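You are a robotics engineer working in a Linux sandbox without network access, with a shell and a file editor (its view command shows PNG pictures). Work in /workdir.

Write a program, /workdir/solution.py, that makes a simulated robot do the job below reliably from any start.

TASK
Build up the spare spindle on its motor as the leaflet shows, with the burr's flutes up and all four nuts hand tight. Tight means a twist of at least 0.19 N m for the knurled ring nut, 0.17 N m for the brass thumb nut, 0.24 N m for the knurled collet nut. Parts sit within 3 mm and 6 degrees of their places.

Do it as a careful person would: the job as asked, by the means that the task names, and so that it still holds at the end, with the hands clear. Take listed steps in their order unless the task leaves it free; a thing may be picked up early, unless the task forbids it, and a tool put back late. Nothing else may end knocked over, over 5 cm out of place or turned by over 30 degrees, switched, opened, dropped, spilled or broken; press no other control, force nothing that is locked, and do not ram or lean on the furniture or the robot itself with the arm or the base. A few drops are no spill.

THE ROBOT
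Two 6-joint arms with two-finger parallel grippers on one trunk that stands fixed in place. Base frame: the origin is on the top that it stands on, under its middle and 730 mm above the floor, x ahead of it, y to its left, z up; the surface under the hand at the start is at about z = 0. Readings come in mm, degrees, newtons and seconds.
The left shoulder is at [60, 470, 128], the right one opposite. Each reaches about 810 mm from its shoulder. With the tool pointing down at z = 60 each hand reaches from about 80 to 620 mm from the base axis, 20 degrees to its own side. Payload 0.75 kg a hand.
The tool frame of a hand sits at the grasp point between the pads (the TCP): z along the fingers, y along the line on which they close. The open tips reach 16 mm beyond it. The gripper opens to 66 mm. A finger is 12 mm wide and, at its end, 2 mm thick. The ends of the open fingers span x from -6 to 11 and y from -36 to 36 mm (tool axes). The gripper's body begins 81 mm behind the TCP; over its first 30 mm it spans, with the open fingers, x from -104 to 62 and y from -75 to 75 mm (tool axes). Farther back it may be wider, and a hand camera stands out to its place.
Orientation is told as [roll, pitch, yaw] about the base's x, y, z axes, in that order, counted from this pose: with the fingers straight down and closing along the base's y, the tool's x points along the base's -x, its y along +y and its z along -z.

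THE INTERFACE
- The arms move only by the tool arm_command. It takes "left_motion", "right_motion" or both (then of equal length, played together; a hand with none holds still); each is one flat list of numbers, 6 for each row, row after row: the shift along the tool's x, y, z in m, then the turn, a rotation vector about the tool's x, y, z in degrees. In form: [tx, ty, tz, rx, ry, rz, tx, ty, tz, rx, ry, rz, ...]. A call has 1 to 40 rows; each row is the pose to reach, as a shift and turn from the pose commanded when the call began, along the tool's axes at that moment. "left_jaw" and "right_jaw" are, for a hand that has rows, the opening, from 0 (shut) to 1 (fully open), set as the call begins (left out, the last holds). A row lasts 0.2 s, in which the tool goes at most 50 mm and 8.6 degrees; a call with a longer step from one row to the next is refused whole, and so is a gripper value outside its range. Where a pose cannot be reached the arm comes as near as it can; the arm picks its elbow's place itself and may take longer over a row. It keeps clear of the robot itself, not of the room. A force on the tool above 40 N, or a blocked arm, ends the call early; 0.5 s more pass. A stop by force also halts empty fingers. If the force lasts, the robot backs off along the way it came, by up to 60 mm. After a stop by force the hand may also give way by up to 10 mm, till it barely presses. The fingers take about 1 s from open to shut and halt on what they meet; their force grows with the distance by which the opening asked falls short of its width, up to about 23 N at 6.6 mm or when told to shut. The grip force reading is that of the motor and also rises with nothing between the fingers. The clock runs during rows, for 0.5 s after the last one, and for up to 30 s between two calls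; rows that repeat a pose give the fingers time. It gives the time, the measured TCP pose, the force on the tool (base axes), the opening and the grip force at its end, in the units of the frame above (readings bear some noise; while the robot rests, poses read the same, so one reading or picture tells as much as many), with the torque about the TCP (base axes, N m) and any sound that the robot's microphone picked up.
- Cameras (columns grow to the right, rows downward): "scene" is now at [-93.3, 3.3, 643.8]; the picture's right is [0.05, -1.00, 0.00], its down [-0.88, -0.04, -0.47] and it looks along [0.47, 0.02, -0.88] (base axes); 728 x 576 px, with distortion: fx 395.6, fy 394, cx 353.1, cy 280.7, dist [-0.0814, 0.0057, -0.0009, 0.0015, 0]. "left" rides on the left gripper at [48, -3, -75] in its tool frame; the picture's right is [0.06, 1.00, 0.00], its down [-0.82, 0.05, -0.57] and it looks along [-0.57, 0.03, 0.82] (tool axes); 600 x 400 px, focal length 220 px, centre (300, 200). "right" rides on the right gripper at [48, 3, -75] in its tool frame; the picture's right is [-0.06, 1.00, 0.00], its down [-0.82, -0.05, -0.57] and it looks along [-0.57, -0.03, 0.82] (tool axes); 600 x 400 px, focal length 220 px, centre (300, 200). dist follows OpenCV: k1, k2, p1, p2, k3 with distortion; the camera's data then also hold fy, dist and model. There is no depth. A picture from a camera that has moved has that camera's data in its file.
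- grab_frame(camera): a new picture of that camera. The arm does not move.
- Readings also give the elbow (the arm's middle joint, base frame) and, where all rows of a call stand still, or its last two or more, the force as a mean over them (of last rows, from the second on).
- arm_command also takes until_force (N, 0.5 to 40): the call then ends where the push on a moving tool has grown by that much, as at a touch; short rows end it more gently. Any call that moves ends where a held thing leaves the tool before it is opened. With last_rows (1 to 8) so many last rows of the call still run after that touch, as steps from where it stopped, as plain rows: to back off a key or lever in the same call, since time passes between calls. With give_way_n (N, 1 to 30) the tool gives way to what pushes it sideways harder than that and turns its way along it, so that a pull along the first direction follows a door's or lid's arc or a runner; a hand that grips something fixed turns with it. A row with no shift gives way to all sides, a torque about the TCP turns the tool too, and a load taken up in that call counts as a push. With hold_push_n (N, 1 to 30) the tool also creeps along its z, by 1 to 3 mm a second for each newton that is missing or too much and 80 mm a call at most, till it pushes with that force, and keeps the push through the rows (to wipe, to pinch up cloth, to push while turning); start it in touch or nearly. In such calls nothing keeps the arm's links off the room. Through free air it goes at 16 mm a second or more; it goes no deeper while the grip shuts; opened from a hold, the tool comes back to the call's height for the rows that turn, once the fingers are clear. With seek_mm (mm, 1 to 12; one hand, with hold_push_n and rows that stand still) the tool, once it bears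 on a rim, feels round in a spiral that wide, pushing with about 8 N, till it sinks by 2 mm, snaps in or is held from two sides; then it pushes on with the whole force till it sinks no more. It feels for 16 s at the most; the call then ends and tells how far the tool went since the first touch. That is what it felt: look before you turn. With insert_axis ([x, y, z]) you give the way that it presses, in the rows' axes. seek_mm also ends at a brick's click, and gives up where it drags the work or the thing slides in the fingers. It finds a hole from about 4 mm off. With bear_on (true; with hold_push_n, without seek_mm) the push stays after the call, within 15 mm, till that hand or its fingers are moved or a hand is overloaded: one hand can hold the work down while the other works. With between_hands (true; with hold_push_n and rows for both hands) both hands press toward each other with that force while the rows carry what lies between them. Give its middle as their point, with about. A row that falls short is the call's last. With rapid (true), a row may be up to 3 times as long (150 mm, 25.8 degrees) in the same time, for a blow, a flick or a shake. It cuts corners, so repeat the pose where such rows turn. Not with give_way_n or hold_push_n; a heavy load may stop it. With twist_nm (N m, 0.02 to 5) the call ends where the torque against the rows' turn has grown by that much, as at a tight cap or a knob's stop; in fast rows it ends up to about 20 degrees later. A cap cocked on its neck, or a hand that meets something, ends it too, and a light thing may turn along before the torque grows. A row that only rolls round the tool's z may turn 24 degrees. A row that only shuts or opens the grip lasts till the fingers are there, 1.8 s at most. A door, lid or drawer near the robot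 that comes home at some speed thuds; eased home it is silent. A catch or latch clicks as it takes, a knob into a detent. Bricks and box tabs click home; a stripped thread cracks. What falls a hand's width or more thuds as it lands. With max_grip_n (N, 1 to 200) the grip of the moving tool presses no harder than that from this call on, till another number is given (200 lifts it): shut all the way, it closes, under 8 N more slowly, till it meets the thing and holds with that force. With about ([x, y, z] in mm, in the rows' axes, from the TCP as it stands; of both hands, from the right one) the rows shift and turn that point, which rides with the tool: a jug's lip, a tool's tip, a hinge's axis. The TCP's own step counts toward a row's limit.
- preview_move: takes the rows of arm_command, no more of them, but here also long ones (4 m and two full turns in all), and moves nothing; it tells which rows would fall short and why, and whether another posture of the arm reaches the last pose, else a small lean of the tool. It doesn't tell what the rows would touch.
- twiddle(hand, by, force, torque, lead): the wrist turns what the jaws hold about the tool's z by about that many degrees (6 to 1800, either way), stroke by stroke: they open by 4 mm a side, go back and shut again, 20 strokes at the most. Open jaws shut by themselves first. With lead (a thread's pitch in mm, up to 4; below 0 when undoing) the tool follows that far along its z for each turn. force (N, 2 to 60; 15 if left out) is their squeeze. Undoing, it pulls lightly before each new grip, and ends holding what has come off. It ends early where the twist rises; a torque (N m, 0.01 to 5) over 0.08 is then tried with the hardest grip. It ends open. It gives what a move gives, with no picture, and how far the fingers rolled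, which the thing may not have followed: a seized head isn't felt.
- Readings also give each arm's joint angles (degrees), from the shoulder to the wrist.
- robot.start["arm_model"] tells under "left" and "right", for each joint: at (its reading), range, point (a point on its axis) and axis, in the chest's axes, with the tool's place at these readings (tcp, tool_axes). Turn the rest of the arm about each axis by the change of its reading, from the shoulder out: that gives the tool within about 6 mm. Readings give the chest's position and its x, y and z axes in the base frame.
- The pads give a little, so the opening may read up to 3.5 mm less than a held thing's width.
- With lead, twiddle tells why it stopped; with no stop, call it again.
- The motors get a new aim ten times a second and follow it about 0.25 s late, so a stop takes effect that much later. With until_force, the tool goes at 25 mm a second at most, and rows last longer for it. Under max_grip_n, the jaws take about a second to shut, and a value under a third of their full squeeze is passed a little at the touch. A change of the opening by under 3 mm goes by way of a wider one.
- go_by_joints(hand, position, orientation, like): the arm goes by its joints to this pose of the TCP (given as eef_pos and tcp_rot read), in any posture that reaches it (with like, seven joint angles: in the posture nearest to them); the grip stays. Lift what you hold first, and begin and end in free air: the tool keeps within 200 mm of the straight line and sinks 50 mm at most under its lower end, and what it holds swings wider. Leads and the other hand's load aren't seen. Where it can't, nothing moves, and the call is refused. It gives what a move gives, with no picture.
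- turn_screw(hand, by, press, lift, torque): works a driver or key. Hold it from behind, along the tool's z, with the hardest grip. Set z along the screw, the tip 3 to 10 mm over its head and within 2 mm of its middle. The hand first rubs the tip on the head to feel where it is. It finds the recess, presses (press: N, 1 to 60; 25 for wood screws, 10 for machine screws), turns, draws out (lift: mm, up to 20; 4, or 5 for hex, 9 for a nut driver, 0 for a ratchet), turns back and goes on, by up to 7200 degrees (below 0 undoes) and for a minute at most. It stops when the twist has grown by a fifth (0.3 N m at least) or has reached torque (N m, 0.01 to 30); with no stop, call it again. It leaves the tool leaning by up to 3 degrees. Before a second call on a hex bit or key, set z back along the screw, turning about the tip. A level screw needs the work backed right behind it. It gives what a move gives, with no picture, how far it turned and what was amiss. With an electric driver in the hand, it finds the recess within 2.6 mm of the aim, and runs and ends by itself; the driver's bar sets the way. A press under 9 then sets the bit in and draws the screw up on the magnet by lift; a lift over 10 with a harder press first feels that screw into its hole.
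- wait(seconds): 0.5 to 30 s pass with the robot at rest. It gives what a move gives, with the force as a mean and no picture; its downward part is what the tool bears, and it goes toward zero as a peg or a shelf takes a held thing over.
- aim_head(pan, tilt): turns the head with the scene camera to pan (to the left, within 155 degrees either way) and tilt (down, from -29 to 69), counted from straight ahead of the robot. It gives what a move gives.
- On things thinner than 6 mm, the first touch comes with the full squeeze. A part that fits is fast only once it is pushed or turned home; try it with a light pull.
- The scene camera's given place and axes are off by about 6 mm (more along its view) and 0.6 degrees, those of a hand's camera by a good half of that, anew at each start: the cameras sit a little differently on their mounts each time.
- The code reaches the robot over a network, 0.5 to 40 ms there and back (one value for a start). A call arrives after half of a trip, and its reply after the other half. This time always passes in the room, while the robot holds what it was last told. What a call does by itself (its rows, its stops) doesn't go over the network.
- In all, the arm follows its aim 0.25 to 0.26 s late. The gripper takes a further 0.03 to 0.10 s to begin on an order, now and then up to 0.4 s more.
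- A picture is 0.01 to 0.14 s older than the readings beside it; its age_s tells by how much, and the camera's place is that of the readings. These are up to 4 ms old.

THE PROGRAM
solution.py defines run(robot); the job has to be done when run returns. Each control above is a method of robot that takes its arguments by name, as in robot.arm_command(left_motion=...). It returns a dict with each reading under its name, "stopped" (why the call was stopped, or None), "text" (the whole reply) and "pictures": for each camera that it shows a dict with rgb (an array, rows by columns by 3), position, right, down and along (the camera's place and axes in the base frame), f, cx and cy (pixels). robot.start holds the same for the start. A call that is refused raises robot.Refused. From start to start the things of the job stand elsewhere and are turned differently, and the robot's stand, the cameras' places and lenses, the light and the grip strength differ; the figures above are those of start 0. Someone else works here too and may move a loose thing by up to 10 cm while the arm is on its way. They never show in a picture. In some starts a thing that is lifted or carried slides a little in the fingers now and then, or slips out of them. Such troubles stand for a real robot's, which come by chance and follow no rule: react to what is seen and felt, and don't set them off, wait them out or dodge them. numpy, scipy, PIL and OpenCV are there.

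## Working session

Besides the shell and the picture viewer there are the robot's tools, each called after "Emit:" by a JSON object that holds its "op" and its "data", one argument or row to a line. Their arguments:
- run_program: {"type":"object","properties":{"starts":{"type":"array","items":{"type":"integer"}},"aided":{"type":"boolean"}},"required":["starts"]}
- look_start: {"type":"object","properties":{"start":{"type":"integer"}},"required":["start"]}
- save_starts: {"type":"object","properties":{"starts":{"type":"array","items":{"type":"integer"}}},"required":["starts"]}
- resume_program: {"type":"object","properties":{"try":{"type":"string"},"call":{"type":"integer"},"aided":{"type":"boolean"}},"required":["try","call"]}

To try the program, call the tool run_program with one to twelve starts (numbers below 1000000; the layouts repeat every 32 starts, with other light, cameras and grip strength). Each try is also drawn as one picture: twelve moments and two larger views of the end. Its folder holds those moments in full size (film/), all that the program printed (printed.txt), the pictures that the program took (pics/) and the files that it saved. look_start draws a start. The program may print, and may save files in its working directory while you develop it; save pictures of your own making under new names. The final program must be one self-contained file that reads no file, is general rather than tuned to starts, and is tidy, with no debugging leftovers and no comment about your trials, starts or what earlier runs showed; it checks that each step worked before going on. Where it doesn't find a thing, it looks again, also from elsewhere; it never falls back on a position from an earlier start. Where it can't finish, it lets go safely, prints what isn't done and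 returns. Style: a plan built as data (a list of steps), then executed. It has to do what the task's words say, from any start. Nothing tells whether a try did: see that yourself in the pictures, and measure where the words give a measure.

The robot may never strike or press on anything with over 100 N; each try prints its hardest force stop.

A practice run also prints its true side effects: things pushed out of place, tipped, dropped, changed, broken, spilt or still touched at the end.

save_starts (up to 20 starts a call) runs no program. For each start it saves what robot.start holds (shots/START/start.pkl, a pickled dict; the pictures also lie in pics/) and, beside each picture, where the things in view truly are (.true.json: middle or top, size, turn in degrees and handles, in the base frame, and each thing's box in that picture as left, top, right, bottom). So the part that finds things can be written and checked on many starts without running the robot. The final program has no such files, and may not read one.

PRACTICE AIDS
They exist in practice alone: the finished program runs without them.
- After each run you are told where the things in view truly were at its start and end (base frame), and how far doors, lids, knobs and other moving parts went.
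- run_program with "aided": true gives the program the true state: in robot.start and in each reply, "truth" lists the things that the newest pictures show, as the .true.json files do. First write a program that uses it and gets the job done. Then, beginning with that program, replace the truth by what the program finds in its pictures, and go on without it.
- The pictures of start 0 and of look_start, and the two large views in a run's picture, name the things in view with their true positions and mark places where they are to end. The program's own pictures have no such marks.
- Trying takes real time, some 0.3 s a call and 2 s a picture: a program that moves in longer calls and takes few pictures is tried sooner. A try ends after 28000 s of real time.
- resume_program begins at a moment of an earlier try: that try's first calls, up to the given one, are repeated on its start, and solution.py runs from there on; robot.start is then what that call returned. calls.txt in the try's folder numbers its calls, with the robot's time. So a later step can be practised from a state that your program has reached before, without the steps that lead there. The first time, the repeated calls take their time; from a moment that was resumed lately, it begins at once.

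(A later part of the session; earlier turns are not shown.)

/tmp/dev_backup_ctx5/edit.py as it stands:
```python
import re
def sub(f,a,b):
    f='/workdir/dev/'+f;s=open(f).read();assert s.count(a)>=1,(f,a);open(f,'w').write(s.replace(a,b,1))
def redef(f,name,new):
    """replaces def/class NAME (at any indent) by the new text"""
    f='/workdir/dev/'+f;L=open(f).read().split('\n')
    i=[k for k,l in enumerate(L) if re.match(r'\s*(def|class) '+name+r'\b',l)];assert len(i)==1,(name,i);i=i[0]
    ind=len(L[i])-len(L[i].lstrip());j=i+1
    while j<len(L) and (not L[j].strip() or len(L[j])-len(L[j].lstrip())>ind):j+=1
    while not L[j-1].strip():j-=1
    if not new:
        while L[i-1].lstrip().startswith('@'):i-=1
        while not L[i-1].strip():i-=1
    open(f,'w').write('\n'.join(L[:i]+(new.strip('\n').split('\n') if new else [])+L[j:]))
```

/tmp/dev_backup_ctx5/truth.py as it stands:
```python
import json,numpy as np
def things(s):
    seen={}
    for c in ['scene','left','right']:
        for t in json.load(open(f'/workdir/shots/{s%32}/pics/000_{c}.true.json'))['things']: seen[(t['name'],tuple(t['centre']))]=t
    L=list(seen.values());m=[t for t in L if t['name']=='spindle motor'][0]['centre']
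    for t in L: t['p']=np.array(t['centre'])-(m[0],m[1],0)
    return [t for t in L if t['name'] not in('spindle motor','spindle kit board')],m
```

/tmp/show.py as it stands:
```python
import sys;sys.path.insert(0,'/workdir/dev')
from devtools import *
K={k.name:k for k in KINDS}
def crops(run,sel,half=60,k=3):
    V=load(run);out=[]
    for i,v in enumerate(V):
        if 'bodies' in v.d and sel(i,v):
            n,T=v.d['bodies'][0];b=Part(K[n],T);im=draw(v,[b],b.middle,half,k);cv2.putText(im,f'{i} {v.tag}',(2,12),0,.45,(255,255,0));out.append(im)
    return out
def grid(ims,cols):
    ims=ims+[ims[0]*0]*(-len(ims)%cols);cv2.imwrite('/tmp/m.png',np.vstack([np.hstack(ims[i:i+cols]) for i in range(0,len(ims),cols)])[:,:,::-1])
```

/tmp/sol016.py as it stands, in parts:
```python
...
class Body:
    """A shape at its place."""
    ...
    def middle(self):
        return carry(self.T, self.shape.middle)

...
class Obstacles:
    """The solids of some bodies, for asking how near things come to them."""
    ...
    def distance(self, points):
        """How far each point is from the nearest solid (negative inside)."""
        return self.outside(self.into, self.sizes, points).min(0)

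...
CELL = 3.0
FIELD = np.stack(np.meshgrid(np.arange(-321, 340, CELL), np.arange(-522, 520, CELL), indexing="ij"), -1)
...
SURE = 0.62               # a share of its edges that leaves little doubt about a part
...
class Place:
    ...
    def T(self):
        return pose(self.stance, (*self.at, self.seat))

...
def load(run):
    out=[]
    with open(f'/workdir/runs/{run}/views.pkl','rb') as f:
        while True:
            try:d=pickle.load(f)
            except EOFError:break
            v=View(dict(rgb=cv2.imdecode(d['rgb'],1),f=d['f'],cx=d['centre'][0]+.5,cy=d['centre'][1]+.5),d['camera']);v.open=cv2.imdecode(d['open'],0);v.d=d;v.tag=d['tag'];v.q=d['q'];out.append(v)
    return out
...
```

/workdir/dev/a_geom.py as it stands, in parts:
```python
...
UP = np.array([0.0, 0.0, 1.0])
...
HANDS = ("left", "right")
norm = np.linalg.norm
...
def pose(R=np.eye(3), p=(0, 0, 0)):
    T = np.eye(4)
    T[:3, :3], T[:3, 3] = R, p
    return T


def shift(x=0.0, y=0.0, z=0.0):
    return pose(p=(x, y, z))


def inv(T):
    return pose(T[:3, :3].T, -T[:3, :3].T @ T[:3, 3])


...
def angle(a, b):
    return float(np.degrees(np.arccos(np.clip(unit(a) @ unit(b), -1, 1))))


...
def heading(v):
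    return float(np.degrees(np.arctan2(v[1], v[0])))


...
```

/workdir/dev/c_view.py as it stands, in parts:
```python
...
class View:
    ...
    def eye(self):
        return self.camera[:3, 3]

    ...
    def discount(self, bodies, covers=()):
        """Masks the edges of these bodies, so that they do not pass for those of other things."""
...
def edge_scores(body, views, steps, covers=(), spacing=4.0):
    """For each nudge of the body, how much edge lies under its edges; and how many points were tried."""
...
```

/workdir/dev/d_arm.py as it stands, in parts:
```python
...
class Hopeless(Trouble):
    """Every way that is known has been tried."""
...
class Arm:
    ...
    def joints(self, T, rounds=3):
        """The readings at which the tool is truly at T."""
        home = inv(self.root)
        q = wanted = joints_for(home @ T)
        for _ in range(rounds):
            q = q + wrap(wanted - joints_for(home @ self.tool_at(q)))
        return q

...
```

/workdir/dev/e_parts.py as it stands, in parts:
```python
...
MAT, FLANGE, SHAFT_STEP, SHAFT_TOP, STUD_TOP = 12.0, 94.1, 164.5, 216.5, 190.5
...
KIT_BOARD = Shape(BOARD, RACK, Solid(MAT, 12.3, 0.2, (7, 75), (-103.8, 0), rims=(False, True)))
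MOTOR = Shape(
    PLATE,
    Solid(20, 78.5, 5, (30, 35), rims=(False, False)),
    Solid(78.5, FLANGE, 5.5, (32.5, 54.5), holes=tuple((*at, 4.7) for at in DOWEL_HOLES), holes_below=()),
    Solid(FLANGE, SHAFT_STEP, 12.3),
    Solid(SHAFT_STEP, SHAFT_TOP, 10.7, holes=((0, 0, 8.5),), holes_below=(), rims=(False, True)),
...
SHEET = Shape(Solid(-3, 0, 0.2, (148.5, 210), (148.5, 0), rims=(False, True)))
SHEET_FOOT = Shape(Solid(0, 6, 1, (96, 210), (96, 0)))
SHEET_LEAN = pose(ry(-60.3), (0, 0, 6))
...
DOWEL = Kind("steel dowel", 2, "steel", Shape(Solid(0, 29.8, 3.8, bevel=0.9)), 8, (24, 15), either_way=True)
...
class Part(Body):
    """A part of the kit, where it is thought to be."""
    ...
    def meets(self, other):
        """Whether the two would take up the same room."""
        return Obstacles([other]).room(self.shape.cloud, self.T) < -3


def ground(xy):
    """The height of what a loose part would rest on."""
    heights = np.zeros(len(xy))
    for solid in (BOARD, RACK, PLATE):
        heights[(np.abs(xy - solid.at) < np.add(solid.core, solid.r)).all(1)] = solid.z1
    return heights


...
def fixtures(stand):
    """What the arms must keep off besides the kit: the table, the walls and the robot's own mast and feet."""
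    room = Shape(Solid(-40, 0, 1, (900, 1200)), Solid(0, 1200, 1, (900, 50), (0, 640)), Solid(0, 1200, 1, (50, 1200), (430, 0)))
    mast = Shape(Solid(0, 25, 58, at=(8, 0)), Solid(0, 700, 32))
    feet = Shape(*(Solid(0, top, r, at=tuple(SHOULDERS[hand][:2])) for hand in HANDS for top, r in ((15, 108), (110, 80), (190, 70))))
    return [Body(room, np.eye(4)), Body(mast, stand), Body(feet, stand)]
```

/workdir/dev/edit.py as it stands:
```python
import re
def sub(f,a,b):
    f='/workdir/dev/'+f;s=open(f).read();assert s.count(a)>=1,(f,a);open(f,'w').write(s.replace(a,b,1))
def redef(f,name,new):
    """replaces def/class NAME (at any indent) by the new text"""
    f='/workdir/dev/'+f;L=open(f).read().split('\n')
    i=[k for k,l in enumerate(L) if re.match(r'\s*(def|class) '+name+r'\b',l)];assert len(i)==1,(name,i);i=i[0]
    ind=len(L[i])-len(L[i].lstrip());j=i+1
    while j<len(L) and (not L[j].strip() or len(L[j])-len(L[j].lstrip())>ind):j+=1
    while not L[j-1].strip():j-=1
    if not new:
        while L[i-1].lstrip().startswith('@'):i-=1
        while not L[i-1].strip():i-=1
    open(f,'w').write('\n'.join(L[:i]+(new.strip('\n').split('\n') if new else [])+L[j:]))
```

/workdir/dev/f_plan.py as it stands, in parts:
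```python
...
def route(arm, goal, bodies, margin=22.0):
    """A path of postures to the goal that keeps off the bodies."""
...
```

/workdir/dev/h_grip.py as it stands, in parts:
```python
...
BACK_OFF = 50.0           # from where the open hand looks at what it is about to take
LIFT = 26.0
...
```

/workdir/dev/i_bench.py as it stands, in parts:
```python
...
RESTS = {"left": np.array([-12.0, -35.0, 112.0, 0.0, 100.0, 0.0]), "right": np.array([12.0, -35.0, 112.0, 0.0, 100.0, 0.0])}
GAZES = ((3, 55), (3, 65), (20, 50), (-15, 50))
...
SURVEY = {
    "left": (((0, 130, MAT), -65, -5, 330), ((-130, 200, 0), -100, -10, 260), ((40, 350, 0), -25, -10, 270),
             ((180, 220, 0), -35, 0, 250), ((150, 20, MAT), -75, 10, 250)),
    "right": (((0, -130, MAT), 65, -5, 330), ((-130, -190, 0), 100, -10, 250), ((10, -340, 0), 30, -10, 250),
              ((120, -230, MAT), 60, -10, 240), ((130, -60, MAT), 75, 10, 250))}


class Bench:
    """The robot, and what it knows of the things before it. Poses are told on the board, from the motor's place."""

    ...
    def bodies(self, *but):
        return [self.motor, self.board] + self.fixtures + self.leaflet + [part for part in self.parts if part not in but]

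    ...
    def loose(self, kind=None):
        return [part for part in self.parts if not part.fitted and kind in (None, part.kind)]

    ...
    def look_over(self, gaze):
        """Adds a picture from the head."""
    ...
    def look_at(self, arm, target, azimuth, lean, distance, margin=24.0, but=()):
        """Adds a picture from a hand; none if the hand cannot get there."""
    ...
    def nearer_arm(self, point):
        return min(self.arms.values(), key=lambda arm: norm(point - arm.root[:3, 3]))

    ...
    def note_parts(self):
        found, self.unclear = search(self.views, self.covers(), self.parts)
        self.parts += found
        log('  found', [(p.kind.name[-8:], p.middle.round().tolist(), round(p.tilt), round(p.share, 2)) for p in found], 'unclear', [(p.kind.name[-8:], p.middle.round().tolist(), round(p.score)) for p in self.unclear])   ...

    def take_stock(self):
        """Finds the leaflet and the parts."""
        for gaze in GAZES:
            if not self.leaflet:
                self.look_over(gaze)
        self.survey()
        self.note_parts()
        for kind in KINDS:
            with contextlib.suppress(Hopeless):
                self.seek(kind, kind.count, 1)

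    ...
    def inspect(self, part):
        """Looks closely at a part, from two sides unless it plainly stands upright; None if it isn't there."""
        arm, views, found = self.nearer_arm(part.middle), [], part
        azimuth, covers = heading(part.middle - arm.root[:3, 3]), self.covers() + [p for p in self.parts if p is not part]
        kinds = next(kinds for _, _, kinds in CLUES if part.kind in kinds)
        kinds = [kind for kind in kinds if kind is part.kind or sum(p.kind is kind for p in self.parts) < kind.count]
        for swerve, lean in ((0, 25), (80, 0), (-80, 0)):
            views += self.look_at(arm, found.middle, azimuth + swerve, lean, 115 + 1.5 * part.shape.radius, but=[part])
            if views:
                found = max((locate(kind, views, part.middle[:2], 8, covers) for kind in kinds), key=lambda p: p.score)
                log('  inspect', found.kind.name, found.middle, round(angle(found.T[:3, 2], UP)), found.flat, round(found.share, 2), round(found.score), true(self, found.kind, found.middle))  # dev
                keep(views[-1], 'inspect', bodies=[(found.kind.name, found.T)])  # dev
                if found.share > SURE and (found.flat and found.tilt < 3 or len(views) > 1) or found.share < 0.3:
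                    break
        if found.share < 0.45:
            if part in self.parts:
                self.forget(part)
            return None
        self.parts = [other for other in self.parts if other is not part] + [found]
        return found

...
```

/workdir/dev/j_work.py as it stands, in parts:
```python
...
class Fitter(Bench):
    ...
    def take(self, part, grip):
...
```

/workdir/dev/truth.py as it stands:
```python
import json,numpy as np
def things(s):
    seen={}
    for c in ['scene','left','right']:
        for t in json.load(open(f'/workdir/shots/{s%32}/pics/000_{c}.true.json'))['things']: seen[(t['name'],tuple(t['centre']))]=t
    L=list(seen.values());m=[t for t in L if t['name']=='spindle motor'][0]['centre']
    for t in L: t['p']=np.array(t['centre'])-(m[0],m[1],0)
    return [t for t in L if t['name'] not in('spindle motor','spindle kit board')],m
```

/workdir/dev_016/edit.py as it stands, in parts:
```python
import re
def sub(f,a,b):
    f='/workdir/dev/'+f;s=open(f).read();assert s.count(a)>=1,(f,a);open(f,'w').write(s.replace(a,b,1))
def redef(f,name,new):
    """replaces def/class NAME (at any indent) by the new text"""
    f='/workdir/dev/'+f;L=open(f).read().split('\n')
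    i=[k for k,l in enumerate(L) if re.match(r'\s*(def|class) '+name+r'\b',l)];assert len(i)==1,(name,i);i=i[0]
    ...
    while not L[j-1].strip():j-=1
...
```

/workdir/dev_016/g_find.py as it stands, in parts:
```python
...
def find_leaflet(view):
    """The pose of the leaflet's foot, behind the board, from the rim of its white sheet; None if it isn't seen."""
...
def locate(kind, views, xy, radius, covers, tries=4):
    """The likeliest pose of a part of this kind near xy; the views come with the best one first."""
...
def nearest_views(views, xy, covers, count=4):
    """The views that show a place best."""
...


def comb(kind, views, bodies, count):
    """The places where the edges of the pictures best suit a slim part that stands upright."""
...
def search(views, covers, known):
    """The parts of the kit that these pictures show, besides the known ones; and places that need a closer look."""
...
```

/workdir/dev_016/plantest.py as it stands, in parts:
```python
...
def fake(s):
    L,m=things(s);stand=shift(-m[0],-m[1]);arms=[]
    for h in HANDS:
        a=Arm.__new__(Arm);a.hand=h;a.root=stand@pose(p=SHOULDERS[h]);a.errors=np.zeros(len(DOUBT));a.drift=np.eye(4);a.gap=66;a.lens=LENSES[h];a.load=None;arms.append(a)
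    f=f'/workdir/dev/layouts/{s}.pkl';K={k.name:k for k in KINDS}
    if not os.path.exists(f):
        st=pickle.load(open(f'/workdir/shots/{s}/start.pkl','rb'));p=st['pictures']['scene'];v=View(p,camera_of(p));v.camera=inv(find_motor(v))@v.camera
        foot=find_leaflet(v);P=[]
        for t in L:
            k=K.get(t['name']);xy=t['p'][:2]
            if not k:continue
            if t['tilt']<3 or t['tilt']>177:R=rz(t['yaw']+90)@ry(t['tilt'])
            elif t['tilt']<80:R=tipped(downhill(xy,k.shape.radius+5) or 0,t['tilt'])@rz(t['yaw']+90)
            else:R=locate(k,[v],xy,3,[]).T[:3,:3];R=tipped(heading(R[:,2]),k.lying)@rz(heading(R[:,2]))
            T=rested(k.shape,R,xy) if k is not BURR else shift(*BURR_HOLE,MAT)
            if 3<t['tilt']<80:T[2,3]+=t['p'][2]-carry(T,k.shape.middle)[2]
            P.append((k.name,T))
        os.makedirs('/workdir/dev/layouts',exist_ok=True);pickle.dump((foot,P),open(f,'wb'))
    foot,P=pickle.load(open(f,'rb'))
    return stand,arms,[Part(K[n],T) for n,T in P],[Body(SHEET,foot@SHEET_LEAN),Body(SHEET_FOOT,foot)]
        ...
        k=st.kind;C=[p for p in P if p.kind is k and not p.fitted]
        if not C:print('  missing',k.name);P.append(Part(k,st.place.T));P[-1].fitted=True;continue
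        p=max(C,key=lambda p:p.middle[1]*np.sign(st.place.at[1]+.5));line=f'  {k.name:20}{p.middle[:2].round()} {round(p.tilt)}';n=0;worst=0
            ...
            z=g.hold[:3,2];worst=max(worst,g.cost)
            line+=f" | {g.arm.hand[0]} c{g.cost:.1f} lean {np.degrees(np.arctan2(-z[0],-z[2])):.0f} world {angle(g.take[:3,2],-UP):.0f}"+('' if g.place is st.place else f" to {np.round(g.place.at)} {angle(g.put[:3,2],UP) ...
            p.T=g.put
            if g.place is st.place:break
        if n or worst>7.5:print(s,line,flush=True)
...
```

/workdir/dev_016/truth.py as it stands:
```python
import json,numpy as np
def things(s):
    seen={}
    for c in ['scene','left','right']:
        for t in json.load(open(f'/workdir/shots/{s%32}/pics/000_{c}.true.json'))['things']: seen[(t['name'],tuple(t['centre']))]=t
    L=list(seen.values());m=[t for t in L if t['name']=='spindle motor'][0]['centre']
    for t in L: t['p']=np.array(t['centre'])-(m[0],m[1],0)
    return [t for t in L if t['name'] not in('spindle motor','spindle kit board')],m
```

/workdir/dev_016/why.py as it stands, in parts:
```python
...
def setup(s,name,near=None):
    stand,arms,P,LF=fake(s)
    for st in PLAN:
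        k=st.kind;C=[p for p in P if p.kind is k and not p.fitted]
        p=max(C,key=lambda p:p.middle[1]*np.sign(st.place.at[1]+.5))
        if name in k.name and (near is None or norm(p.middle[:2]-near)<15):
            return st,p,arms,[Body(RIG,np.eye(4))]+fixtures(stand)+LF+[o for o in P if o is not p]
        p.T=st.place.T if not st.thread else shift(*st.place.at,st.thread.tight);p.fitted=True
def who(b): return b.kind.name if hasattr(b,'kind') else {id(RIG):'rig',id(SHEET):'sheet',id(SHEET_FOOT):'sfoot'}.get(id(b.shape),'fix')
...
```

View /tmp/m.png

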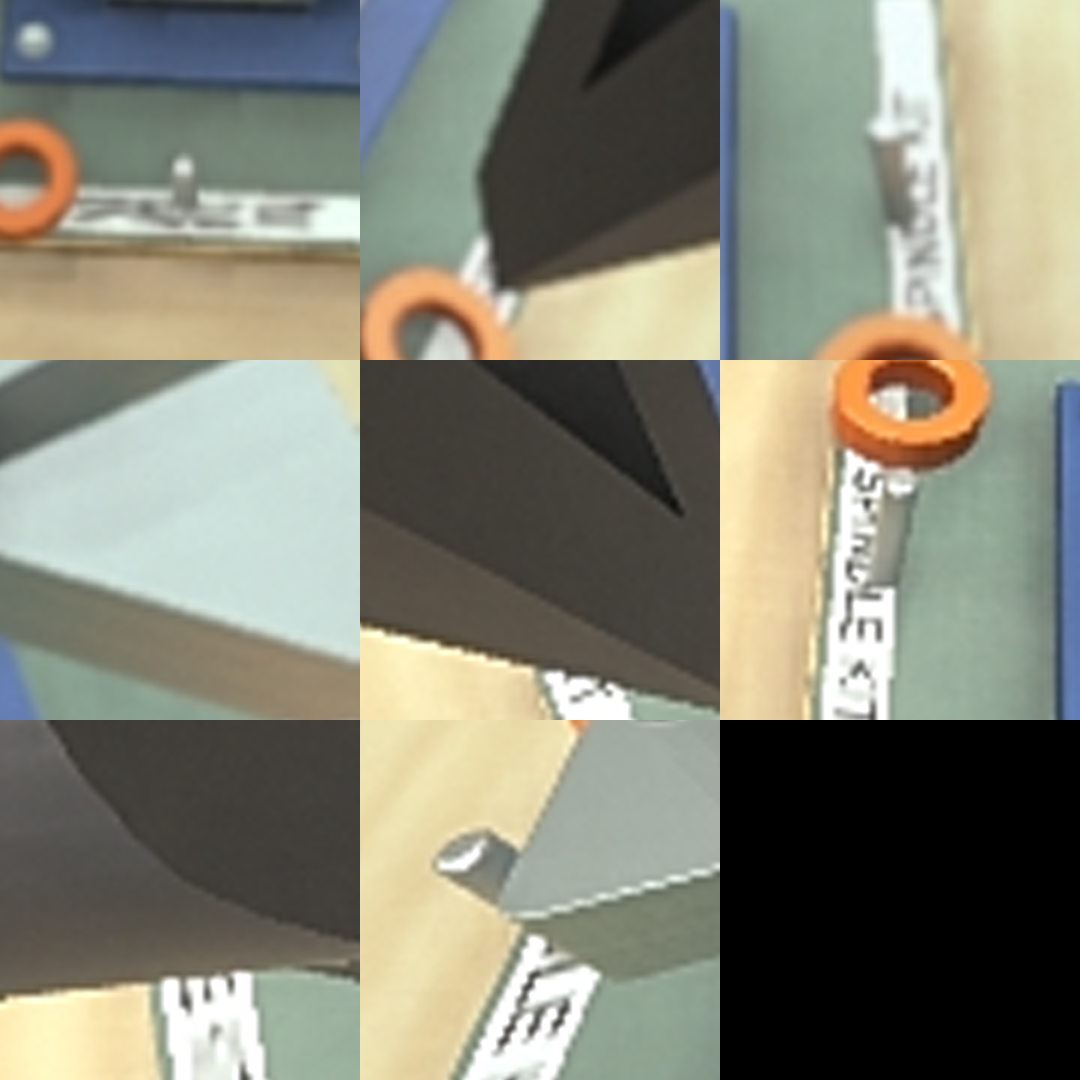

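```bash
cd /tmp; export OPENBLAS_NUM_THREADS=1; cat > /tmp/t2.py <<'E'
from show import *
from truth import things
import g_find
V=[v for v in load('016_start8') if v.tag in('head','survey')][:11]
L,m=things(8);stand=shift(-m[0],-m[1])
LF=find_leaflet(V[0]);B=[Body(MOTOR,np.eye(4)),Body(KIT_BOARD,np.eye(4))]+fixtures(stand)[1:]+[Body(SHEET,LF@SHEET_LEAN),Body(SHEET_FOOT,LF)]
P,U=search(V,B,[])
for p in P:print(p.kind.name,p.middle.round(),round(p.tilt),round(p.share,2),round(p.score))
print('unclear')
for p in U:print(p.kind.name,p.middle.round(),round(p.tilt),round(p.share,2),round(p.score))
P=[p for p in P if p.kind is not DOWEL or p.score>30]
for xy in comb(DOWEL,V,B+P,8):
    near=nearest_views(V,xy,B);p=locate(DOWEL,near,xy,7,B+P);print(xy,[V.index(v) for v in near],p.middle.round(),round(p.tilt),round(p.share,2),round(p.score))
xy=np.array([-100.,4]);near=nearest_views(V,xy,B);p=locate(DOWEL,near,xy,7,B+P);print('T',xy,[V.index(v) for v in near],p.middle.round(),round(p.tilt),round(p.share,2),round(p.score))
p=Part(DOWEL,shift(-100,4,12))
for i,v in enumerate(V):print(i,edge_scores(p,[v],np.zeros((1,6)),(),3.))
pickle.dump([(p.kind.name,p.T) for p in P],open('/tmp/p8.pkl','wb'))
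E
timeout 300 python t2.py
```

```text
ball bearing [184. 316.   5.] 0 0.72 238
ball bearing [-202.  179.    6.] 0 0.81 225
knurled ring nut [170. 178.   5.] 0 0.52 62
dust ring [-97.  59.  17.] 0 0.81 68
gold trimming burr [  95. -290.   42.] 1 0.88 42
brass thumb nut [ 139. -124.   19.] 0 0.81 66
brass thumb nut [157.  23.   8.] 7 0.82 59
brass spacer [-46. 328.  18.] 15 0.73 43
end shield [ 75. 164.  23.] 0 0.74 382
nose housing [-66. 208.  51.] 0 0.54 204
knurled collet nut [ 111. -372.   12.] 0 0.87 83
spring collet [  37. -309.   26.] 0 0.87 55
steel dowel [121.  61.  27.] 0 0.8 50
unclear
steel dowel [ 108. -407.    4.] 90 0.5 8
steel dowel [-49. 350.  15.] 0 0.4 4
[-49.5 351. ] [3, 0] [-49. 350.  15.] 0 0.4 4
[  88.5 -415.5] [0, 5, 1] [  87. -424.    4.] 90 0.26 -1
[-132.   382.5] [0] [-140.  391.    3.] 90 0.0 0
T [-100.    4.] [10, 7, 2] [-100.    4.   27.] 0 0.71 15
0 (array([4.49]), 14)
1 (array([0.]), 0)
2 (array([5.21]), 12)
3 (array([0.]), 0)
4 (array([0.]), 0)
5 (array([0.01]), 12)
6 (array([0.]), 0)
7 (array([2.12]), 14)
8 (array([0.]), 0)
9 (array([0.]), 0)
10 (array([5.61]), 18)
```

```bash
cd /tmp; export OPENBLAS_NUM_THREADS=1; cat > /tmp/t3.py <<'E'
from show import *
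from truth import things
im=np.full((900,600,3),255,np.uint8)
A=[]
for s in range(32):
    L,m=things(s)
    for t in L:
        if t['name'] in K:
            x,y=t['p'][:2];A.append((x,y,x+m[0]));cv2.circle(im,(int(300+x),int(450-y)),3,(255,0,0) if 'dowel' in t['name'] else (0,0,0),-1)
cv2.rectangle(im,(300-114,450-339),(300+144,450+339),(0,128,0));cv2.rectangle(im,(300-59,450-69),(300+59,450+69),(0,0,255))
A=np.array(A);print(A.min(0),A.max(0));cv2.imwrite('/tmp/m.png',im[:,:,::-1])
E
timeout 300 python t3.py
```

```text
[-258. -418.   -5.] [287. 440. 577.]
```

View /tmp/m.png

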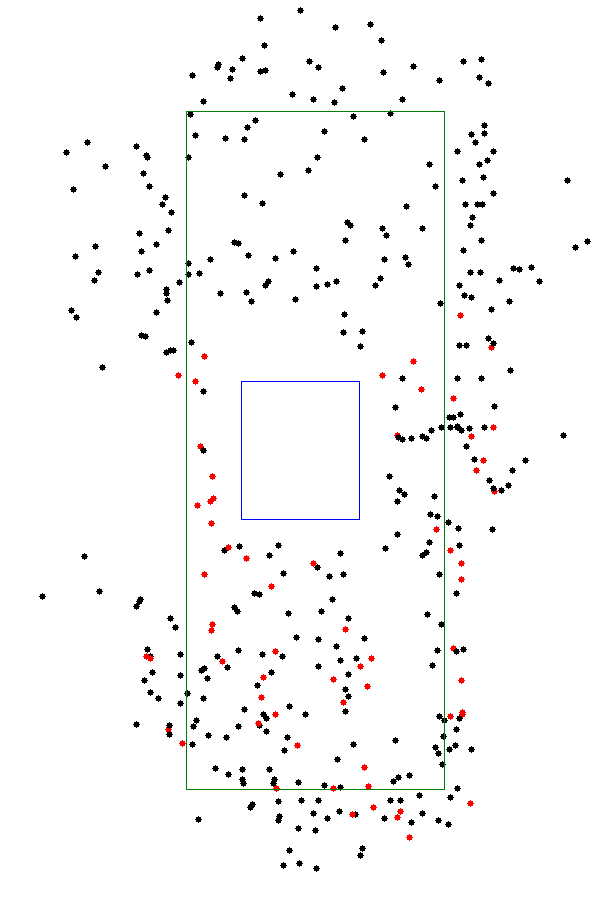

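```bash
cd /tmp; export OPENBLAS_NUM_THREADS=1; cat > /tmp/t4.py <<'E'
from show import *
from truth import things
V=[v for v in load('016_start8') if v.tag in('head','survey')][:11]
L,m=things(8);stand=shift(-m[0],-m[1])
LF=find_leaflet(V[0]);B=[Body(MOTOR,np.eye(4)),Body(KIT_BOARD,np.eye(4))]+fixtures(stand)[1:]+[Body(SHEET,LF@SHEET_LEAN),Body(SHEET_FOOT,LF)]
P=[Part(K[n],T) for n,T in pickle.load(open('/tmp/p8.pkl','rb'))]
for v in V:
    v.discount(P,B)
def comb2(kind, views, bodies, count,cell=24,base=0.2):
    offsets = np.array(list(itertools.product(np.arange(-cell/2, cell/2, 1.5), repeat=2)))
    obstacles, found = Obstacles(bodies), []
    n=round(cell/CELL)
    for xy in FIELD[n//2::n, n//2::n].reshape(-1, 2):
        feet = np.c_[xy + offsets, ground(xy + offsets)]
        feet = feet[obstacles.distance(feet + 8 * UP) > kind.width / 2]
        if len(feet) and (near := nearest_views(views, xy, bodies[:1], 5)):
            part = Part(kind, shift(*xy, MAT))
            scores,c = edge_scores(part, near, np.c_[feet - part.T[:3, 3], 0 * feet],(),3.)
            found.append((scores.max()-base*c, feet[scores.argmax(), :2],c))
    return sorted(found, key=lambda entry: -entry[0])[:count]
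for cell,base in((48,.2),(48,.1),(24,.2),(24,.1)):
    t=time.time();print(cell,base,[(round(s,1),xy.round().tolist(),c) for s,xy,c in comb2(DOWEL,V,B+P,6,cell,base)],time.time()-t)
E
timeout 300 python t4.py
```

```text
48 0.2 [(np.float64(0.1), [-132.0, 382.0], 22), (np.float64(-0.0), [-130.0, -448.0], 22), (np.float64(-0.0), [46.0, -298.0], 9), (np.float64(-0.3), [165.0, 340.0], 12), (np.float64(-0.4), [-129.0, 386.0], 20), (np.float64(-0.5), [42.0, -68.0], 41)] 5.141850233078003
48 0.1 [(np.float64(3.6), [42.0, -68.0], 41), (np.float64(2.5), [-68.0, 344.0], 48), (np.float64(2.3), [45.0, -21.0], 44), (np.float64(2.3), [-132.0, 382.0], 22), (np.float64(2.2), [-130.0, -448.0], 22), (np.float64(1.7), [-288.0, 34.0], 101)] 4.670098304748535
24 0.2 [(np.float64(1.6), [108.0, -294.0], 20), (np.float64(1.2), [-51.0, -344.0], 24), (np.float64(0.4), [6.0, -344.0], 20), (np.float64(0.4), [-12.0, 344.0], 32), (np.float64(0.0), [-225.0, 195.0], 0), (np.float64(-0.0), [42.0, -344.0], 20)] 13.000250339508057
24 0.1 [(np.float64(3.8), [46.0, -60.0], 59), (np.float64(3.6), [108.0, -294.0], 20), (np.float64(3.6), [-51.0, -344.0], 24), (np.float64(3.6), [-12.0, 344.0], 32), (np.float64(2.7), [-54.0, 351.0], 43), (np.float64(2.4), [6.0, -344.0], 20)] 12.573218822479248
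```

```bash
cd /workdir/dev; export OPENBLAS_NUM_THREADS=1; cat > /tmp/e1.py <<'E'
import sys;sys.path.insert(0,'/workdir/dev')
from edit import *
sub('i_bench.py','''              ((120, -230, MAT), 60, -10, 240), ((130, -60, MAT), 75, 10, 250))}
''','''              ((120, -230, MAT), 60, -10, 240), ((130, -60, MAT), 75, 10, 250))}
# The points on its own side that a hand looks at from close by when something is missing.
SWEEP = ((-110, 10), (-130, 160), (-110, 310), (20, 340), (150, 300), (20, 170), (150, 150), (150, 10))
CONVINCING = 22           # a score that no stray edges reach from close by
''')
redef('i_bench.py','survey','''
    def survey(self, swerve=0):
        for hand in HANDS:
            for target, azimuth, lean, distance in SURVEY[hand]:
                self.look_at(self.arms[hand], target, azimuth + swerve, lean, distance, 30)

    def sweep(self, arm, swerve):
        side = np.sign(arm.root[1, 3])
        for x, y in SWEEP:
            target = np.array([x, side * y, MAT])
            self.look_at(arm, target, heading(target - arm.root[:3, 3]) + side * swerve, 10, 190, 40)
''')
sub('i_bench.py','self.seek(kind, kind.count, 1)','self.seek(kind, kind.count, (0,))')
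redef('i_bench.py','seek','''
    def seek(self, kind, count, swerves=(0, -40)):
        """Looks further and further afield until so many loose parts of a kind are known."""
        def enough():
            self.note_parts()
            guesses = []
            for guess in self.unclear:
                if guess.kind is kind and all(norm(guess.middle - other.middle) > 20 for other in guesses):
                    guesses.append(guess)
            for guess in guesses[:3]:
                if len(self.loose(kind)) < count and not any(guess.meets(part) for part in self.parts):
                    self.inspect(guess)
            return len(self.loose(kind)) >= count

        if len(self.loose(kind)) >= count:
            return
        for last in [part for part in self.unclear if part.kind is kind and not self.views]:
            arm = self.nearer_arm(last.middle)
            self.look_at(arm, last.middle, heading(last.middle - arm.root[:3, 3]), -10, 300)
            if enough():
                return
        for gaze, swerve in zip(GAZES, swerves):
            if swerve or len(self.views) < 8:
                self.views = []
                self.look_over(gaze)
                self.survey(swerve)
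                self.parts = [part for part in self.parts if part.fitted]
            if enough():
                return
            for hand in reversed(HANDS):
                self.sweep(self.arms[hand], 35 + 1.5 * swerve)
                if enough():
                    return
        raise Hopeless(f"the {kind.name} is nowhere to be seen")
''')
sub('i_bench.py','''                if found.share > SURE and (found.flat and found.tilt < 3 or len(views) > 1) or found.share < 0.3:
                    break
        if found.share < 0.45:''','''                plain = found.flat and found.tilt < 3 and (found.kind.either_way or found.score > 2 * CONVINCING)
                if found.share > SURE and found.score > CONVINCING and (plain or len(views) > 1) or found.score < 2:
                    break
        if found.share < 0.45 or found.score < CONVINCING:''')
E
python /tmp/e1.py; grep -h "inspect" /workdir/runs/016_start{0,1,18,27,42}/log.txt | cut -c9-130 | awk '{print}' | head -120
```

```text
  inspect steel dowel [191.92 103.11  14.95] 0 True 0.91 28 TRUE [191. 103.  15.] tilt 0 yaw -173.0
  inspect steel dowel [  -2.75 -294.63   26.98] 0 True 0.75 25 TRUE [  -3. -295.   27.] tilt 0 yaw 54.0
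  inspect end shield [ 75.38 165.13  22.85] 0 True 0.89 217 TRUE [ 75. 165.  23.] tilt 0 yaw -90.0
  inspect ball bearing [ 35.23 423.31   5.95] 0 True 0.91 210 TRUE [ 35. 423.   6.] tilt 0 yaw -129.0
  inspect brass spacer [181.79 209.88   7.82] 0 True 0.71 67 TRUE [181. 210.   8.] tilt 0 yaw 28.0
  inspect ball bearing [129.43 286.    17.92] 0 True 0.91 197 TRUE [129. 286.  18.] tilt 0 yaw 41.0
  inspect knurled ring nut [ -58.23 -318.87   17.34] 0 True 0.57 45 TRUE [ -58. -319.   18.] tilt 0 yaw 91.0
  inspect knurled ring nut [ -58.19 -318.94   17.43] 0 True 0.53 78 TRUE [ -58. -319.   18.] tilt 0 yaw 91.0
  inspect knurled ring nut [ -58.28 -319.18   17.64] 0 True 0.53 117 TRUE [ -58. -319.   18.] tilt 0 yaw 91.0
  inspect nose housing [-51.73 194.78  49.68] 0 True 0.78 147 TRUE [-52. 195.  50.] tilt 0 yaw 150.0
  inspect brass thumb nut [-61.07 -96.11  19.38] 0 True 0.61 22 TRUE [-61. -96.  20.] tilt 0 yaw -8.0
  inspect brass thumb nut [-60.74 -96.23  19.5 ] 0 True 0.66 50 TRUE [-61. -96.  20.] tilt 0 yaw -8.0
  inspect brass thumb nut [  18.45 -377.7     7.49] 180 True 0.57 27 TRUE [  15. -380.    8.] tilt 0 yaw 137.0
  inspect brass thumb nut [  14.65 -379.61    7.21] 0 True 0.61 44 TRUE [  15. -380.    8.] tilt 0 yaw 137.0
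  inspect brass thumb nut [  14.49 -379.79    7.34] 0 True 0.59 60 TRUE [  15. -380.    8.] tilt 0 yaw 137.0
  inspect dust ring [102.54   9.83  17.1 ] 0 True 0.66 53 TRUE [102.  11.  17.] tilt 0 yaw 95.0
  inspect dust ring [225.8   11.66   4.9 ] 0 True 0.86 87 TRUE [225.  12.   5.] tilt 0 yaw 176.0
  inspect steel dowel [ -53.85 -107.7    26.96] 0 True 0.85 31 TRUE [ -54. -108.   27.] tilt 0 yaw 6.0
  inspect steel dowel [ 158.26 -192.73   18.94] 37 False 0.92 25 TRUE [ 153. -198.   15.] tilt 0 yaw 131.0
  inspect steel dowel [ 153.15 -197.78   14.95] 0 True 0.87 47 TRUE [ 153. -198.   15.] tilt 0 yaw 131.0
  inspect end shield [184.11 323.73  18.38] 8 False 0.81 154 TRUE [184. 325.  18.] tilt 8 yaw 79.0
  inspect end shield [184.56 323.96  18.26] 8 False 0.71 250 TRUE [184. 325.  18.] tilt 8 yaw 79.0
  inspect ball bearing [ 83.11 376.79   6.33] 1 True 0.85 190 TRUE [ 83. 378.   6.] tilt 0 yaw 73.0
  inspect brass spacer [105.51 191.49  19.89] 0 True 0.64 55 TRUE [105. 193.  20.] tilt 0 yaw -62.0
  inspect ball bearing [-161.13  217.42    5.9 ] 0 True 0.86 191 TRUE [-161.  217.    6.] tilt 0 yaw -31.0
  inspect knurled ring nut [ -34.2  -268.27   17.26] 0 True 0.66 62 TRUE [ -34. -268.   18.] tilt 0 yaw 24.0
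  inspect nose housing [ -5.02 150.96  49.83] 0 True 0.8 150 TRUE [ -5. 151.  50.] tilt 0 yaw -12.0
  inspect brass thumb nut [  93.09 -330.54   19.41] 0 True 0.7 33 TRUE [  93. -331.   20.] tilt 0 yaw -143.0
  inspect brass thumb nut [ -86.16 -128.89   19.5 ] 180 True 0.61 30 TRUE [ -86. -133.   20.] tilt 0 yaw -111.0
  inspect brass thumb nut [ -86.46 -133.29   19.23] 0 True 0.56 43 TRUE [ -86. -133.   20.] tilt 0 yaw -111.0
  inspect brass thumb nut [ -86.53 -133.07   19.18] 0 True 0.6 74 TRUE [ -86. -133.   20.] tilt 0 yaw -111.0
  inspect brass thumb nut [  36.67 -362.67   13.41] 152 False 0.63 34 TRUE [  39. -361.    8.] tilt 0 yaw 84.0
  inspect brass thumb nut [  38.64 -360.65    7.6 ] 0 True 0.81 79 TRUE [  39. -361.    8.] tilt 0 yaw 84.0
  inspect dust ring [  48.35 -245.74   17.  ] 0 True 0.73 66 TRUE [  48. -246.   17.] tilt 0 yaw 77.0
  inspect spring collet [ -85.53 -314.52   29.13] 154 False 0.6 23 TRUE [ -85. -318.   26.] tilt 0 yaw -154.0
  inspect spring collet [ -85.54 -318.72   24.67] 4 False 0.66 38 TRUE [ -85. -318.   26.] tilt 0 yaw -154.0
  inspect gold trimming burr [  95.32 -289.57   42.13] 0 False 0.82 26 TRUE [  95. -290.   43.] tilt 0 yaw -90.0
  inspect gold trimming burr [  94.99 -289.91   42.31] 1 False 0.79 46 TRUE [  95. -290.   43.] tilt 0 yaw -90.0
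  inspect knurled collet nut [ -83.15 -206.24   23.85] 0 True 0.75 63 TRUE [ -83. -206.   24.] tilt 0 yaw -152.0
  inspect steel dowel [-95.63  93.55  27.  ] 0 True 0.82 29 TRUE [-96.  94.  27.] tilt 0 yaw -45.0
  inspect steel dowel [ -87.98 -174.65   26.95] 0 True 0.83 30 TRUE [ -88. -174.   27.] tilt 0 yaw -169.0
  inspect steel dowel [-74.13 148.06  15.73] 90 True 0.58 12 TRUE [-74. 147.  16.] tilt 90 yaw -133.0
  inspect steel dowel [-74.04 147.88  15.62] 90 True 0.57 26 TRUE [-74. 147.  16.] tilt 90 yaw -133.0
  inspect steel dowel [-73.82 147.65  15.61] 90 True 0.55 34 TRUE [-74. 147.  16.] tilt 90 yaw -133.0
  inspect end shield [150.25  23.05  22.4 ] 10 False 0.83 156 TRUE [150.  23.  22.] tilt 10 yaw -132.0
  inspect end shield [150.21  22.45  21.98] 9 False 0.82 321 TRUE [150.  23.  22.] tilt 10 yaw -132.0
  inspect ball bearing [-205.14  203.83    6.03] 0 True 0.89 205 TRUE [-205.  204.    6.] tilt 0 yaw 144.0
  inspect brass spacer [170.87 224.96   7.9 ] 0 True 0.62 52 TRUE [170. 225.   8.] tilt 0 yaw -4.0
  inspect ball bearing [231.89 183.59   6.12] 0 True 0.82 179 TRUE [231. 183.   6.] tilt 0 yaw 93.0
  inspect knurled ring nut [ 80.58 171.16  17.16] 0 True 0.71 70 TRUE [ 80. 172.  18.] tilt 0 yaw 74.0
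  inspect nose housing [ 24.22 318.96  50.1 ] 0 True 0.86 162 TRUE [ 24. 319.  50.] tilt 0 yaw 83.0
  inspect brass thumb nut [-154.71  113.73    7.36] 0 True 0.87 42 TRUE [-155.  114.    8.] tilt 0 yaw -79.0
  inspect brass thumb nut [ 127.01 -163.7    19.46] 0 True 0.75 25 TRUE [ 127. -164.   20.] tilt 0 yaw -172.0
  inspect dust ring [  59.64 -405.5     4.9 ] 0 True 0.83 83 TRUE [  60. -405.    5.] tilt 0 yaw -123.0
  inspect spring collet [ 157.61 -337.84   13.44] 0 True 0.83 36 TRUE [ 157. -338.   14.] tilt 0 yaw 92.0
  inspect gold trimming burr [  95.18 -289.67   42.45] 1 False 0.94 32 TRUE [  95. -290.   43.] tilt 0 yaw -90.0
  inspect gold trimming burr [  95.11 -289.76   42.43] 1 False 0.85 51 TRUE [  95. -290.   43.] tilt 0 yaw -90.0
  inspect knurled collet nut [  44.83 -239.18   23.9 ] 0 True 0.76 64 TRUE [  45. -239.   24.] tilt 0 yaw -77.0
  inspect steel dowel [ -29.06 -136.44   26.93] 0 True 0.86 31 TRUE [ -29. -136.   27.] tilt 0 yaw 17.0
  inspect steel dowel [  67.77 -336.26   26.97] 0 True 0.85 28 TRUE [  68. -336.   27.] tilt 0 yaw -14.0
  inspect end shield [ 64.36 311.6   22.93] 0 True 0.91 189 TRUE [ 64. 311.  23.] tilt 0 yaw -33.0
  inspect ball bearing [276.28 202.51   6.25] 0 True 0.75 153 TRUE [275. 203.   6.] tilt 0 yaw 87.0
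  inspect brass spacer [-152.21  294.22    7.94] 0 True 0.55 40 TRUE [-153.  293.    8.] tilt 0 yaw 130.0
  inspect brass spacer [-153.22  293.48    8.04] 0 True 0.56 78 TRUE [-153.  293.    8.] tilt 0 yaw 130.0
  inspect brass spacer [-153.26  293.49    8.06] 0 True 0.62 134 TRUE [-153.  293.    8.] tilt 0 yaw 130.0
  inspect brass spacer [-152.17  294.16    7.89] 0 True 0.62 51 TRUE [-153.  293.    8.] tilt 0 yaw 130.0
  inspect brass spacer [-152.25  294.26    7.93] 0 True 0.59 46 TRUE [-153.  293.    8.] tilt 0 yaw 130.0
  inspect brass spacer [-153.27  293.32    8.03] 0 True 0.54 72 TRUE [-153.  293.    8.] tilt 0 yaw 130.0
  inspect brass spacer [-153.32  293.37    8.03] 0 True 0.64 139 TRUE [-153.  293.    8.] tilt 0 yaw 130.0
  inspect brass spacer [-152.31  294.17    7.89] 0 True 0.58 44 TRUE [-153.  293.    8.] tilt 0 yaw 130.0
  inspect brass spacer [-152.62  294.01    7.79] 0 True 0.58 86 TRUE [-153.  293.    8.] tilt 0 yaw 130.0
  inspect brass spacer [-153.04  293.57    8.18] 0 True 0.59 116 TRUE [-153.  293.    8.] tilt 0 yaw 130.0
  inspect brass spacer [-152.03  294.15    7.9 ] 0 True 0.63 53 TRUE [-153.  293.    8.] tilt 0 yaw 130.0
  inspect brass spacer [ 57.74 275.56  19.97] 0 True 0.59 48 TRUE [ 57. 275.  20.] tilt 0 yaw -136.0
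  inspect brass spacer [ 57.52 275.78  20.27] 0 True 0.62 107 TRUE [ 57. 275.  20.] tilt 0 yaw -136.0
  inspect ball bearing [194.22  43.56   5.99] 0 True 0.8 171 TRUE [194.  44.   6.] tilt 0 yaw -116.0
  inspect knurled ring nut [ 141.1  -173.69   17.2 ] 0 True 0.73 69 TRUE [ 141. -174.   18.] tilt 0 yaw 171.0
  inspect nose housing [-90.57 189.42  50.  ] 0 True 0.86 154 TRUE [-90. 191.  50.] tilt 0 yaw -48.0
  inspect brass thumb nut [  40.14 -102.4    19.37] 0 True 0.71 36 TRUE [  40. -103.   20.] tilt 0 yaw -98.0
  inspect steel dowel [ -24.9  -200.34   27.01] 0 True 0.85 31 TRUE [ -25. -201.   27.] tilt 0 yaw -109.0
  inspect steel dowel [ -78.15 -211.04   26.96] 0 True 0.82 30 TRUE [ -78. -211.   27.] tilt 0 yaw -54.0
  inspect end shield [-143.32  138.38   19.03] 8 False 0.89 181 TRUE [-144.  138.   19.] tilt 8 yaw -4.0
  inspect end shield [-143.18  138.29   18.94] 8 False 0.89 333 TRUE [-144.  138.   19.] tilt 8 yaw -4.0
  inspect end shield [-143.18  140.71   19.22] 8 False 0.88 179 TRUE [-143.  140.   19.] tilt 8 yaw -3.0
  inspect end shield [-143.06  140.56   18.95] 8 False 0.88 331 TRUE [-143.  140.   19.] tilt 8 yaw -3.0
  inspect ball bearing [105.74 243.75  18.1 ] 0 True 0.84 183 TRUE [106. 244.  18.] tilt 0 yaw 76.0
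  inspect ball bearing [240.22 168.99   6.34] 1 True 0.85 191 TRUE [239. 169.   6.] tilt 0 yaw 50.0
  inspect brass spacer [ 60.61 102.46  19.84] 0 True 0.68 62 TRUE [ 60. 104.  20.] tilt 0 yaw -178.0
  inspect ball bearing [-184.11 -203.88    5.68] 0 True 0.74 151 TRUE [-184. -204.    6.] tilt 0 yaw -26.0
  inspect knurled ring nut [ -6.62 198.65  17.12] 0 True 0.72 71 TRUE [ -7. 199.  18.] tilt 0 yaw 16.0
  inspect nose housing [-34.76 380.39  37.82] 0 True 0.82 157 TRUE [-35. 380.  38.] tilt 0 yaw -90.0
  inspect brass thumb nut [  28.67 -126.4    19.42] 0 True 0.64 25 TRUE [  29. -126.   20.] tilt 0 yaw -127.0
  inspect brass thumb nut [-182.85   57.61    7.34] 0 True 0.88 43 TRUE [-183.   58.    8.] tilt 0 yaw -98.0
  inspect brass thumb nut [  26.66 -368.21    7.38] 0 True 0.64 24 TRUE [  27. -368.    8.] tilt 0 yaw 98.0
  inspect dust ring [-257.54 -146.35    4.66] 0 True 0.65 54 TRUE [-258. -146.    5.] tilt 0 yaw 28.0
  inspect spring collet [ 150.31 -346.78   13.48] 0 True 0.74 31 TRUE [ 150. -347.   14.] tilt 0 yaw -143.0
  inspect gold trimming burr [  96.75 -289.01   41.87] 3 False 0.81 26 TRUE [  95. -290.   43.] tilt 0 yaw -90.0
  inspect gold trimming burr [  95.15 -290.27   42.22] 0 False 0.82 47 TRUE [  95. -290.   43.] tilt 0 yaw -90.0
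  inspect knurled collet nut [189.89 -29.76  11.82] 0 True 0.72 58 TRUE [189. -30.  12.] tilt 0 yaw -171.0
```

```bash
cd /workdir/dev; export OPENBLAS_NUM_THREADS=1; python - <<'E'
import sys;sys.path.insert(0,'/workdir/dev')
from edit import *
sub('plantest.py',"a.load=None;arms.append(a)","a.load=None;a.refuses=lambda T,a=a:norm((a.root-T)[:2,3])<150;a.q=RESTS[h];arms.append(a)")
sub('plantest.py',"P.append(Part(k,st.place.T))","P.append(Part(k,st.place.pose()))")
sub('plantest.py',"{angle(g.put[:3,2],UP):.0f}","{angle(g.place.stance[:,2],UP):.0f}")
sub('plantest.py',"            p.T=g.put\n","""            a=g.arm;a.load=None;a.gap=66;a.q=RESTS[a.hand];q1=a.joints(g.take@shift(z=-BACK_OFF))
            try:
                t1=time.time();route(a,q1,B+[p]);a.q=a.joints(shift(z=LIFT)@g.take);a.gap=k.width;a.load=Part(k,g.hold)
                route(a,a.joints(g.place.pose(g.spin,g.place.top+18)@inv(g.hold)),B)
                if time.time()-t1>4:line+=f' SLOWROUTE {time.time()-t1:.0f}';worst=max(worst,8)
            except Trouble as e:line+=' NOROUTE'+str(a.load is not None);worst=99
            a.load=None;a.gap=66
            p.T=g.place.pose(g.spin)
""")
sub('plantest.py',"p.T=st.place.T if not st.thread else shift(*st.place.at,st.thread.tight);p.fitted=True","p.T=st.place.pose(0,st.thread and st.thread.home);p.fitted=True")
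sub('why.py',"p.T=st.place.T if not st.thread else shift(*st.place.at,st.thread.tight);p.fitted=True","p.T=st.place.pose(0,st.thread and st.thread.home);p.fitted=True")
E
(timeout 550 python plantest.py 27 2 4 9 13 16 20 23 > /tmp/pa.txt 2>&1 &) ; timeout 550 python plantest.py 28 29 5 12 14 21 31 3 > /tmp/pb.txt 2>&1; sleep 20; cat /tmp/pa.txt /tmp/pb.txt
```

```text
27   end shield          [ 64. 311.] 0 | l c12.1 lean 30 world 30
27   brass spacer        [-153.  293.] 0 | l c11.8 lean 20 world 20
27   brass thumb nut     [  40. -103.] 0 | r c7.4 lean 30 world 30 to [-87. 156.] 0 | l c0.0 lean -0 world 0
layout 27 -190.0 118
2   brass thumb nut     [-150. -206.] 180 | r c33.5 lean -130 world 50 to [ -10. -246.] 90 | r c20.3 lean 50 world 42 to [-183.   60.] 0 | r c0.3 lean -0 world 0
layout 2 -290.0 80
4   nose housing        [188. 367.] 90 | l c7.5 lean 70 world 20
4   brass thumb nut     [  36. -196.] 0 | r c5.3 lean 10 world 10 to [-183. -132.] 0 | l c0.0 lean -0 world 0
layout 4 -290.0 45
9   brass thumb nut     [-130.  100.] 90 | l c16.6 lean 60 world 33 to [ -87. -300.] 0 SLOWROUTE 5 | r c0.3 lean -0 world 0
layout 9 -290.0 56
13   nose housing        [-135.  253.] 90 | l c8.3 lean 50 world 40
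13   brass thumb nut     [-148. -222.] 0 | l c8.4 lean 30 world 30 to [-87. 156.] 0 | l c0.0 lean -0 world 0
layout 13 -240.0 55
16   steel dowel         [ 162. -262.] 0 | r c9.7 lean 40 world 40
16   brass thumb nut     [95. 43.] 0 | l c6.4 lean -10 world 10 to [-183.   60.] 0 | r c0.3 lean -0 world 0
16   knurled collet nut  [ 171. -299.] 90 | r c19.6 lean -90 world 0 to [ -33. -170.] 90 SLOWROUTE 4 | r c11.1 lean 50 world 42
layout 16 -290.0 77
20   end shield          [-82. 386.] 6 | l c11.4 lean 30 world 34
28   ball bearing        [-213.  308.] 0 NONE
28   nose housing        [-206.  170.] 90 | l c7.8 lean 70 world 20
28   brass thumb nut     [ 156. -201.] 0 | r c5.6 lean 10 world 10 to [-183. -132.] 0 | l c0.0 lean -0 world 0
28   spring collet       [159. -95.] 84 | r c17.0 lean 60 world 24 to [-15. 228.] 0 SLOWROUTE 4 | l c1.3 lean 10 world 10
layout 28 -290.0 124
29   nose housing        [219. 181.] 90 | l c18.7 lean 90 world 0 to [ -7. 289.] 90 | l c12.9 lean 60 world 30 to [ 57. 180.] 0 | l c0.3 lean 10 world 10
29   spring collet       [160.  36.] 84 | l c18.5 lean -90 world 6 to [ 91. 171.] 84 | l c12.4 lean 40 world 46
layout 29 -240.0 137
5   end shield          [ 84. 191.] 0 | l c9.0 lean 40 world 40
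5   brass thumb nut     [  64. -188.] 0 | r c5.8 lean 10 world 10 to [-183.   60.] 0 | l c0.0 lean -0 world 0
5   brass thumb nut     [ 155. -295.] 56 | r c16.4 lean -50 world 6 to [ -87. -204.] 0 | r c0.3 lean -0 world 0
layout 5 -290.0 66
12   end shield          [ 27. 166.] 0 | l c8.0 lean 30 world 30
12   brass thumb nut     [ -72. -324.] 0 | r c5.6 lean -0 world 0 to [-183. -132.] 0 | l c0.0 lean -0 world 0
layout 12 -290.0 37
14   steel dowel         [ 162. -264.] 90 | r c16.1 lean -110 world 20 to [  20. -266.] 90 | r c6.3 lean 60 world 30
14   nose housing        [-36. 405.] 90 | l c9.7 lean 70 world 20
14   brass thumb nut     [ -17. -123.] 0 | r c5.6 lean 10 world 10 to [-183. -132.] 0 | l c0.0 lean -0 world 0
layout 14 -290.0 98
21   end shield          [-25. 192.] 0 | l c7.5 lean 30 world 30
21   brass thumb nut     [161.  20.] 90 | l c16.2 lean 50 world 42 to [-183. -132.] 0 | l c0.0 lean -0 world 0
layout 21 -290.0 57
```

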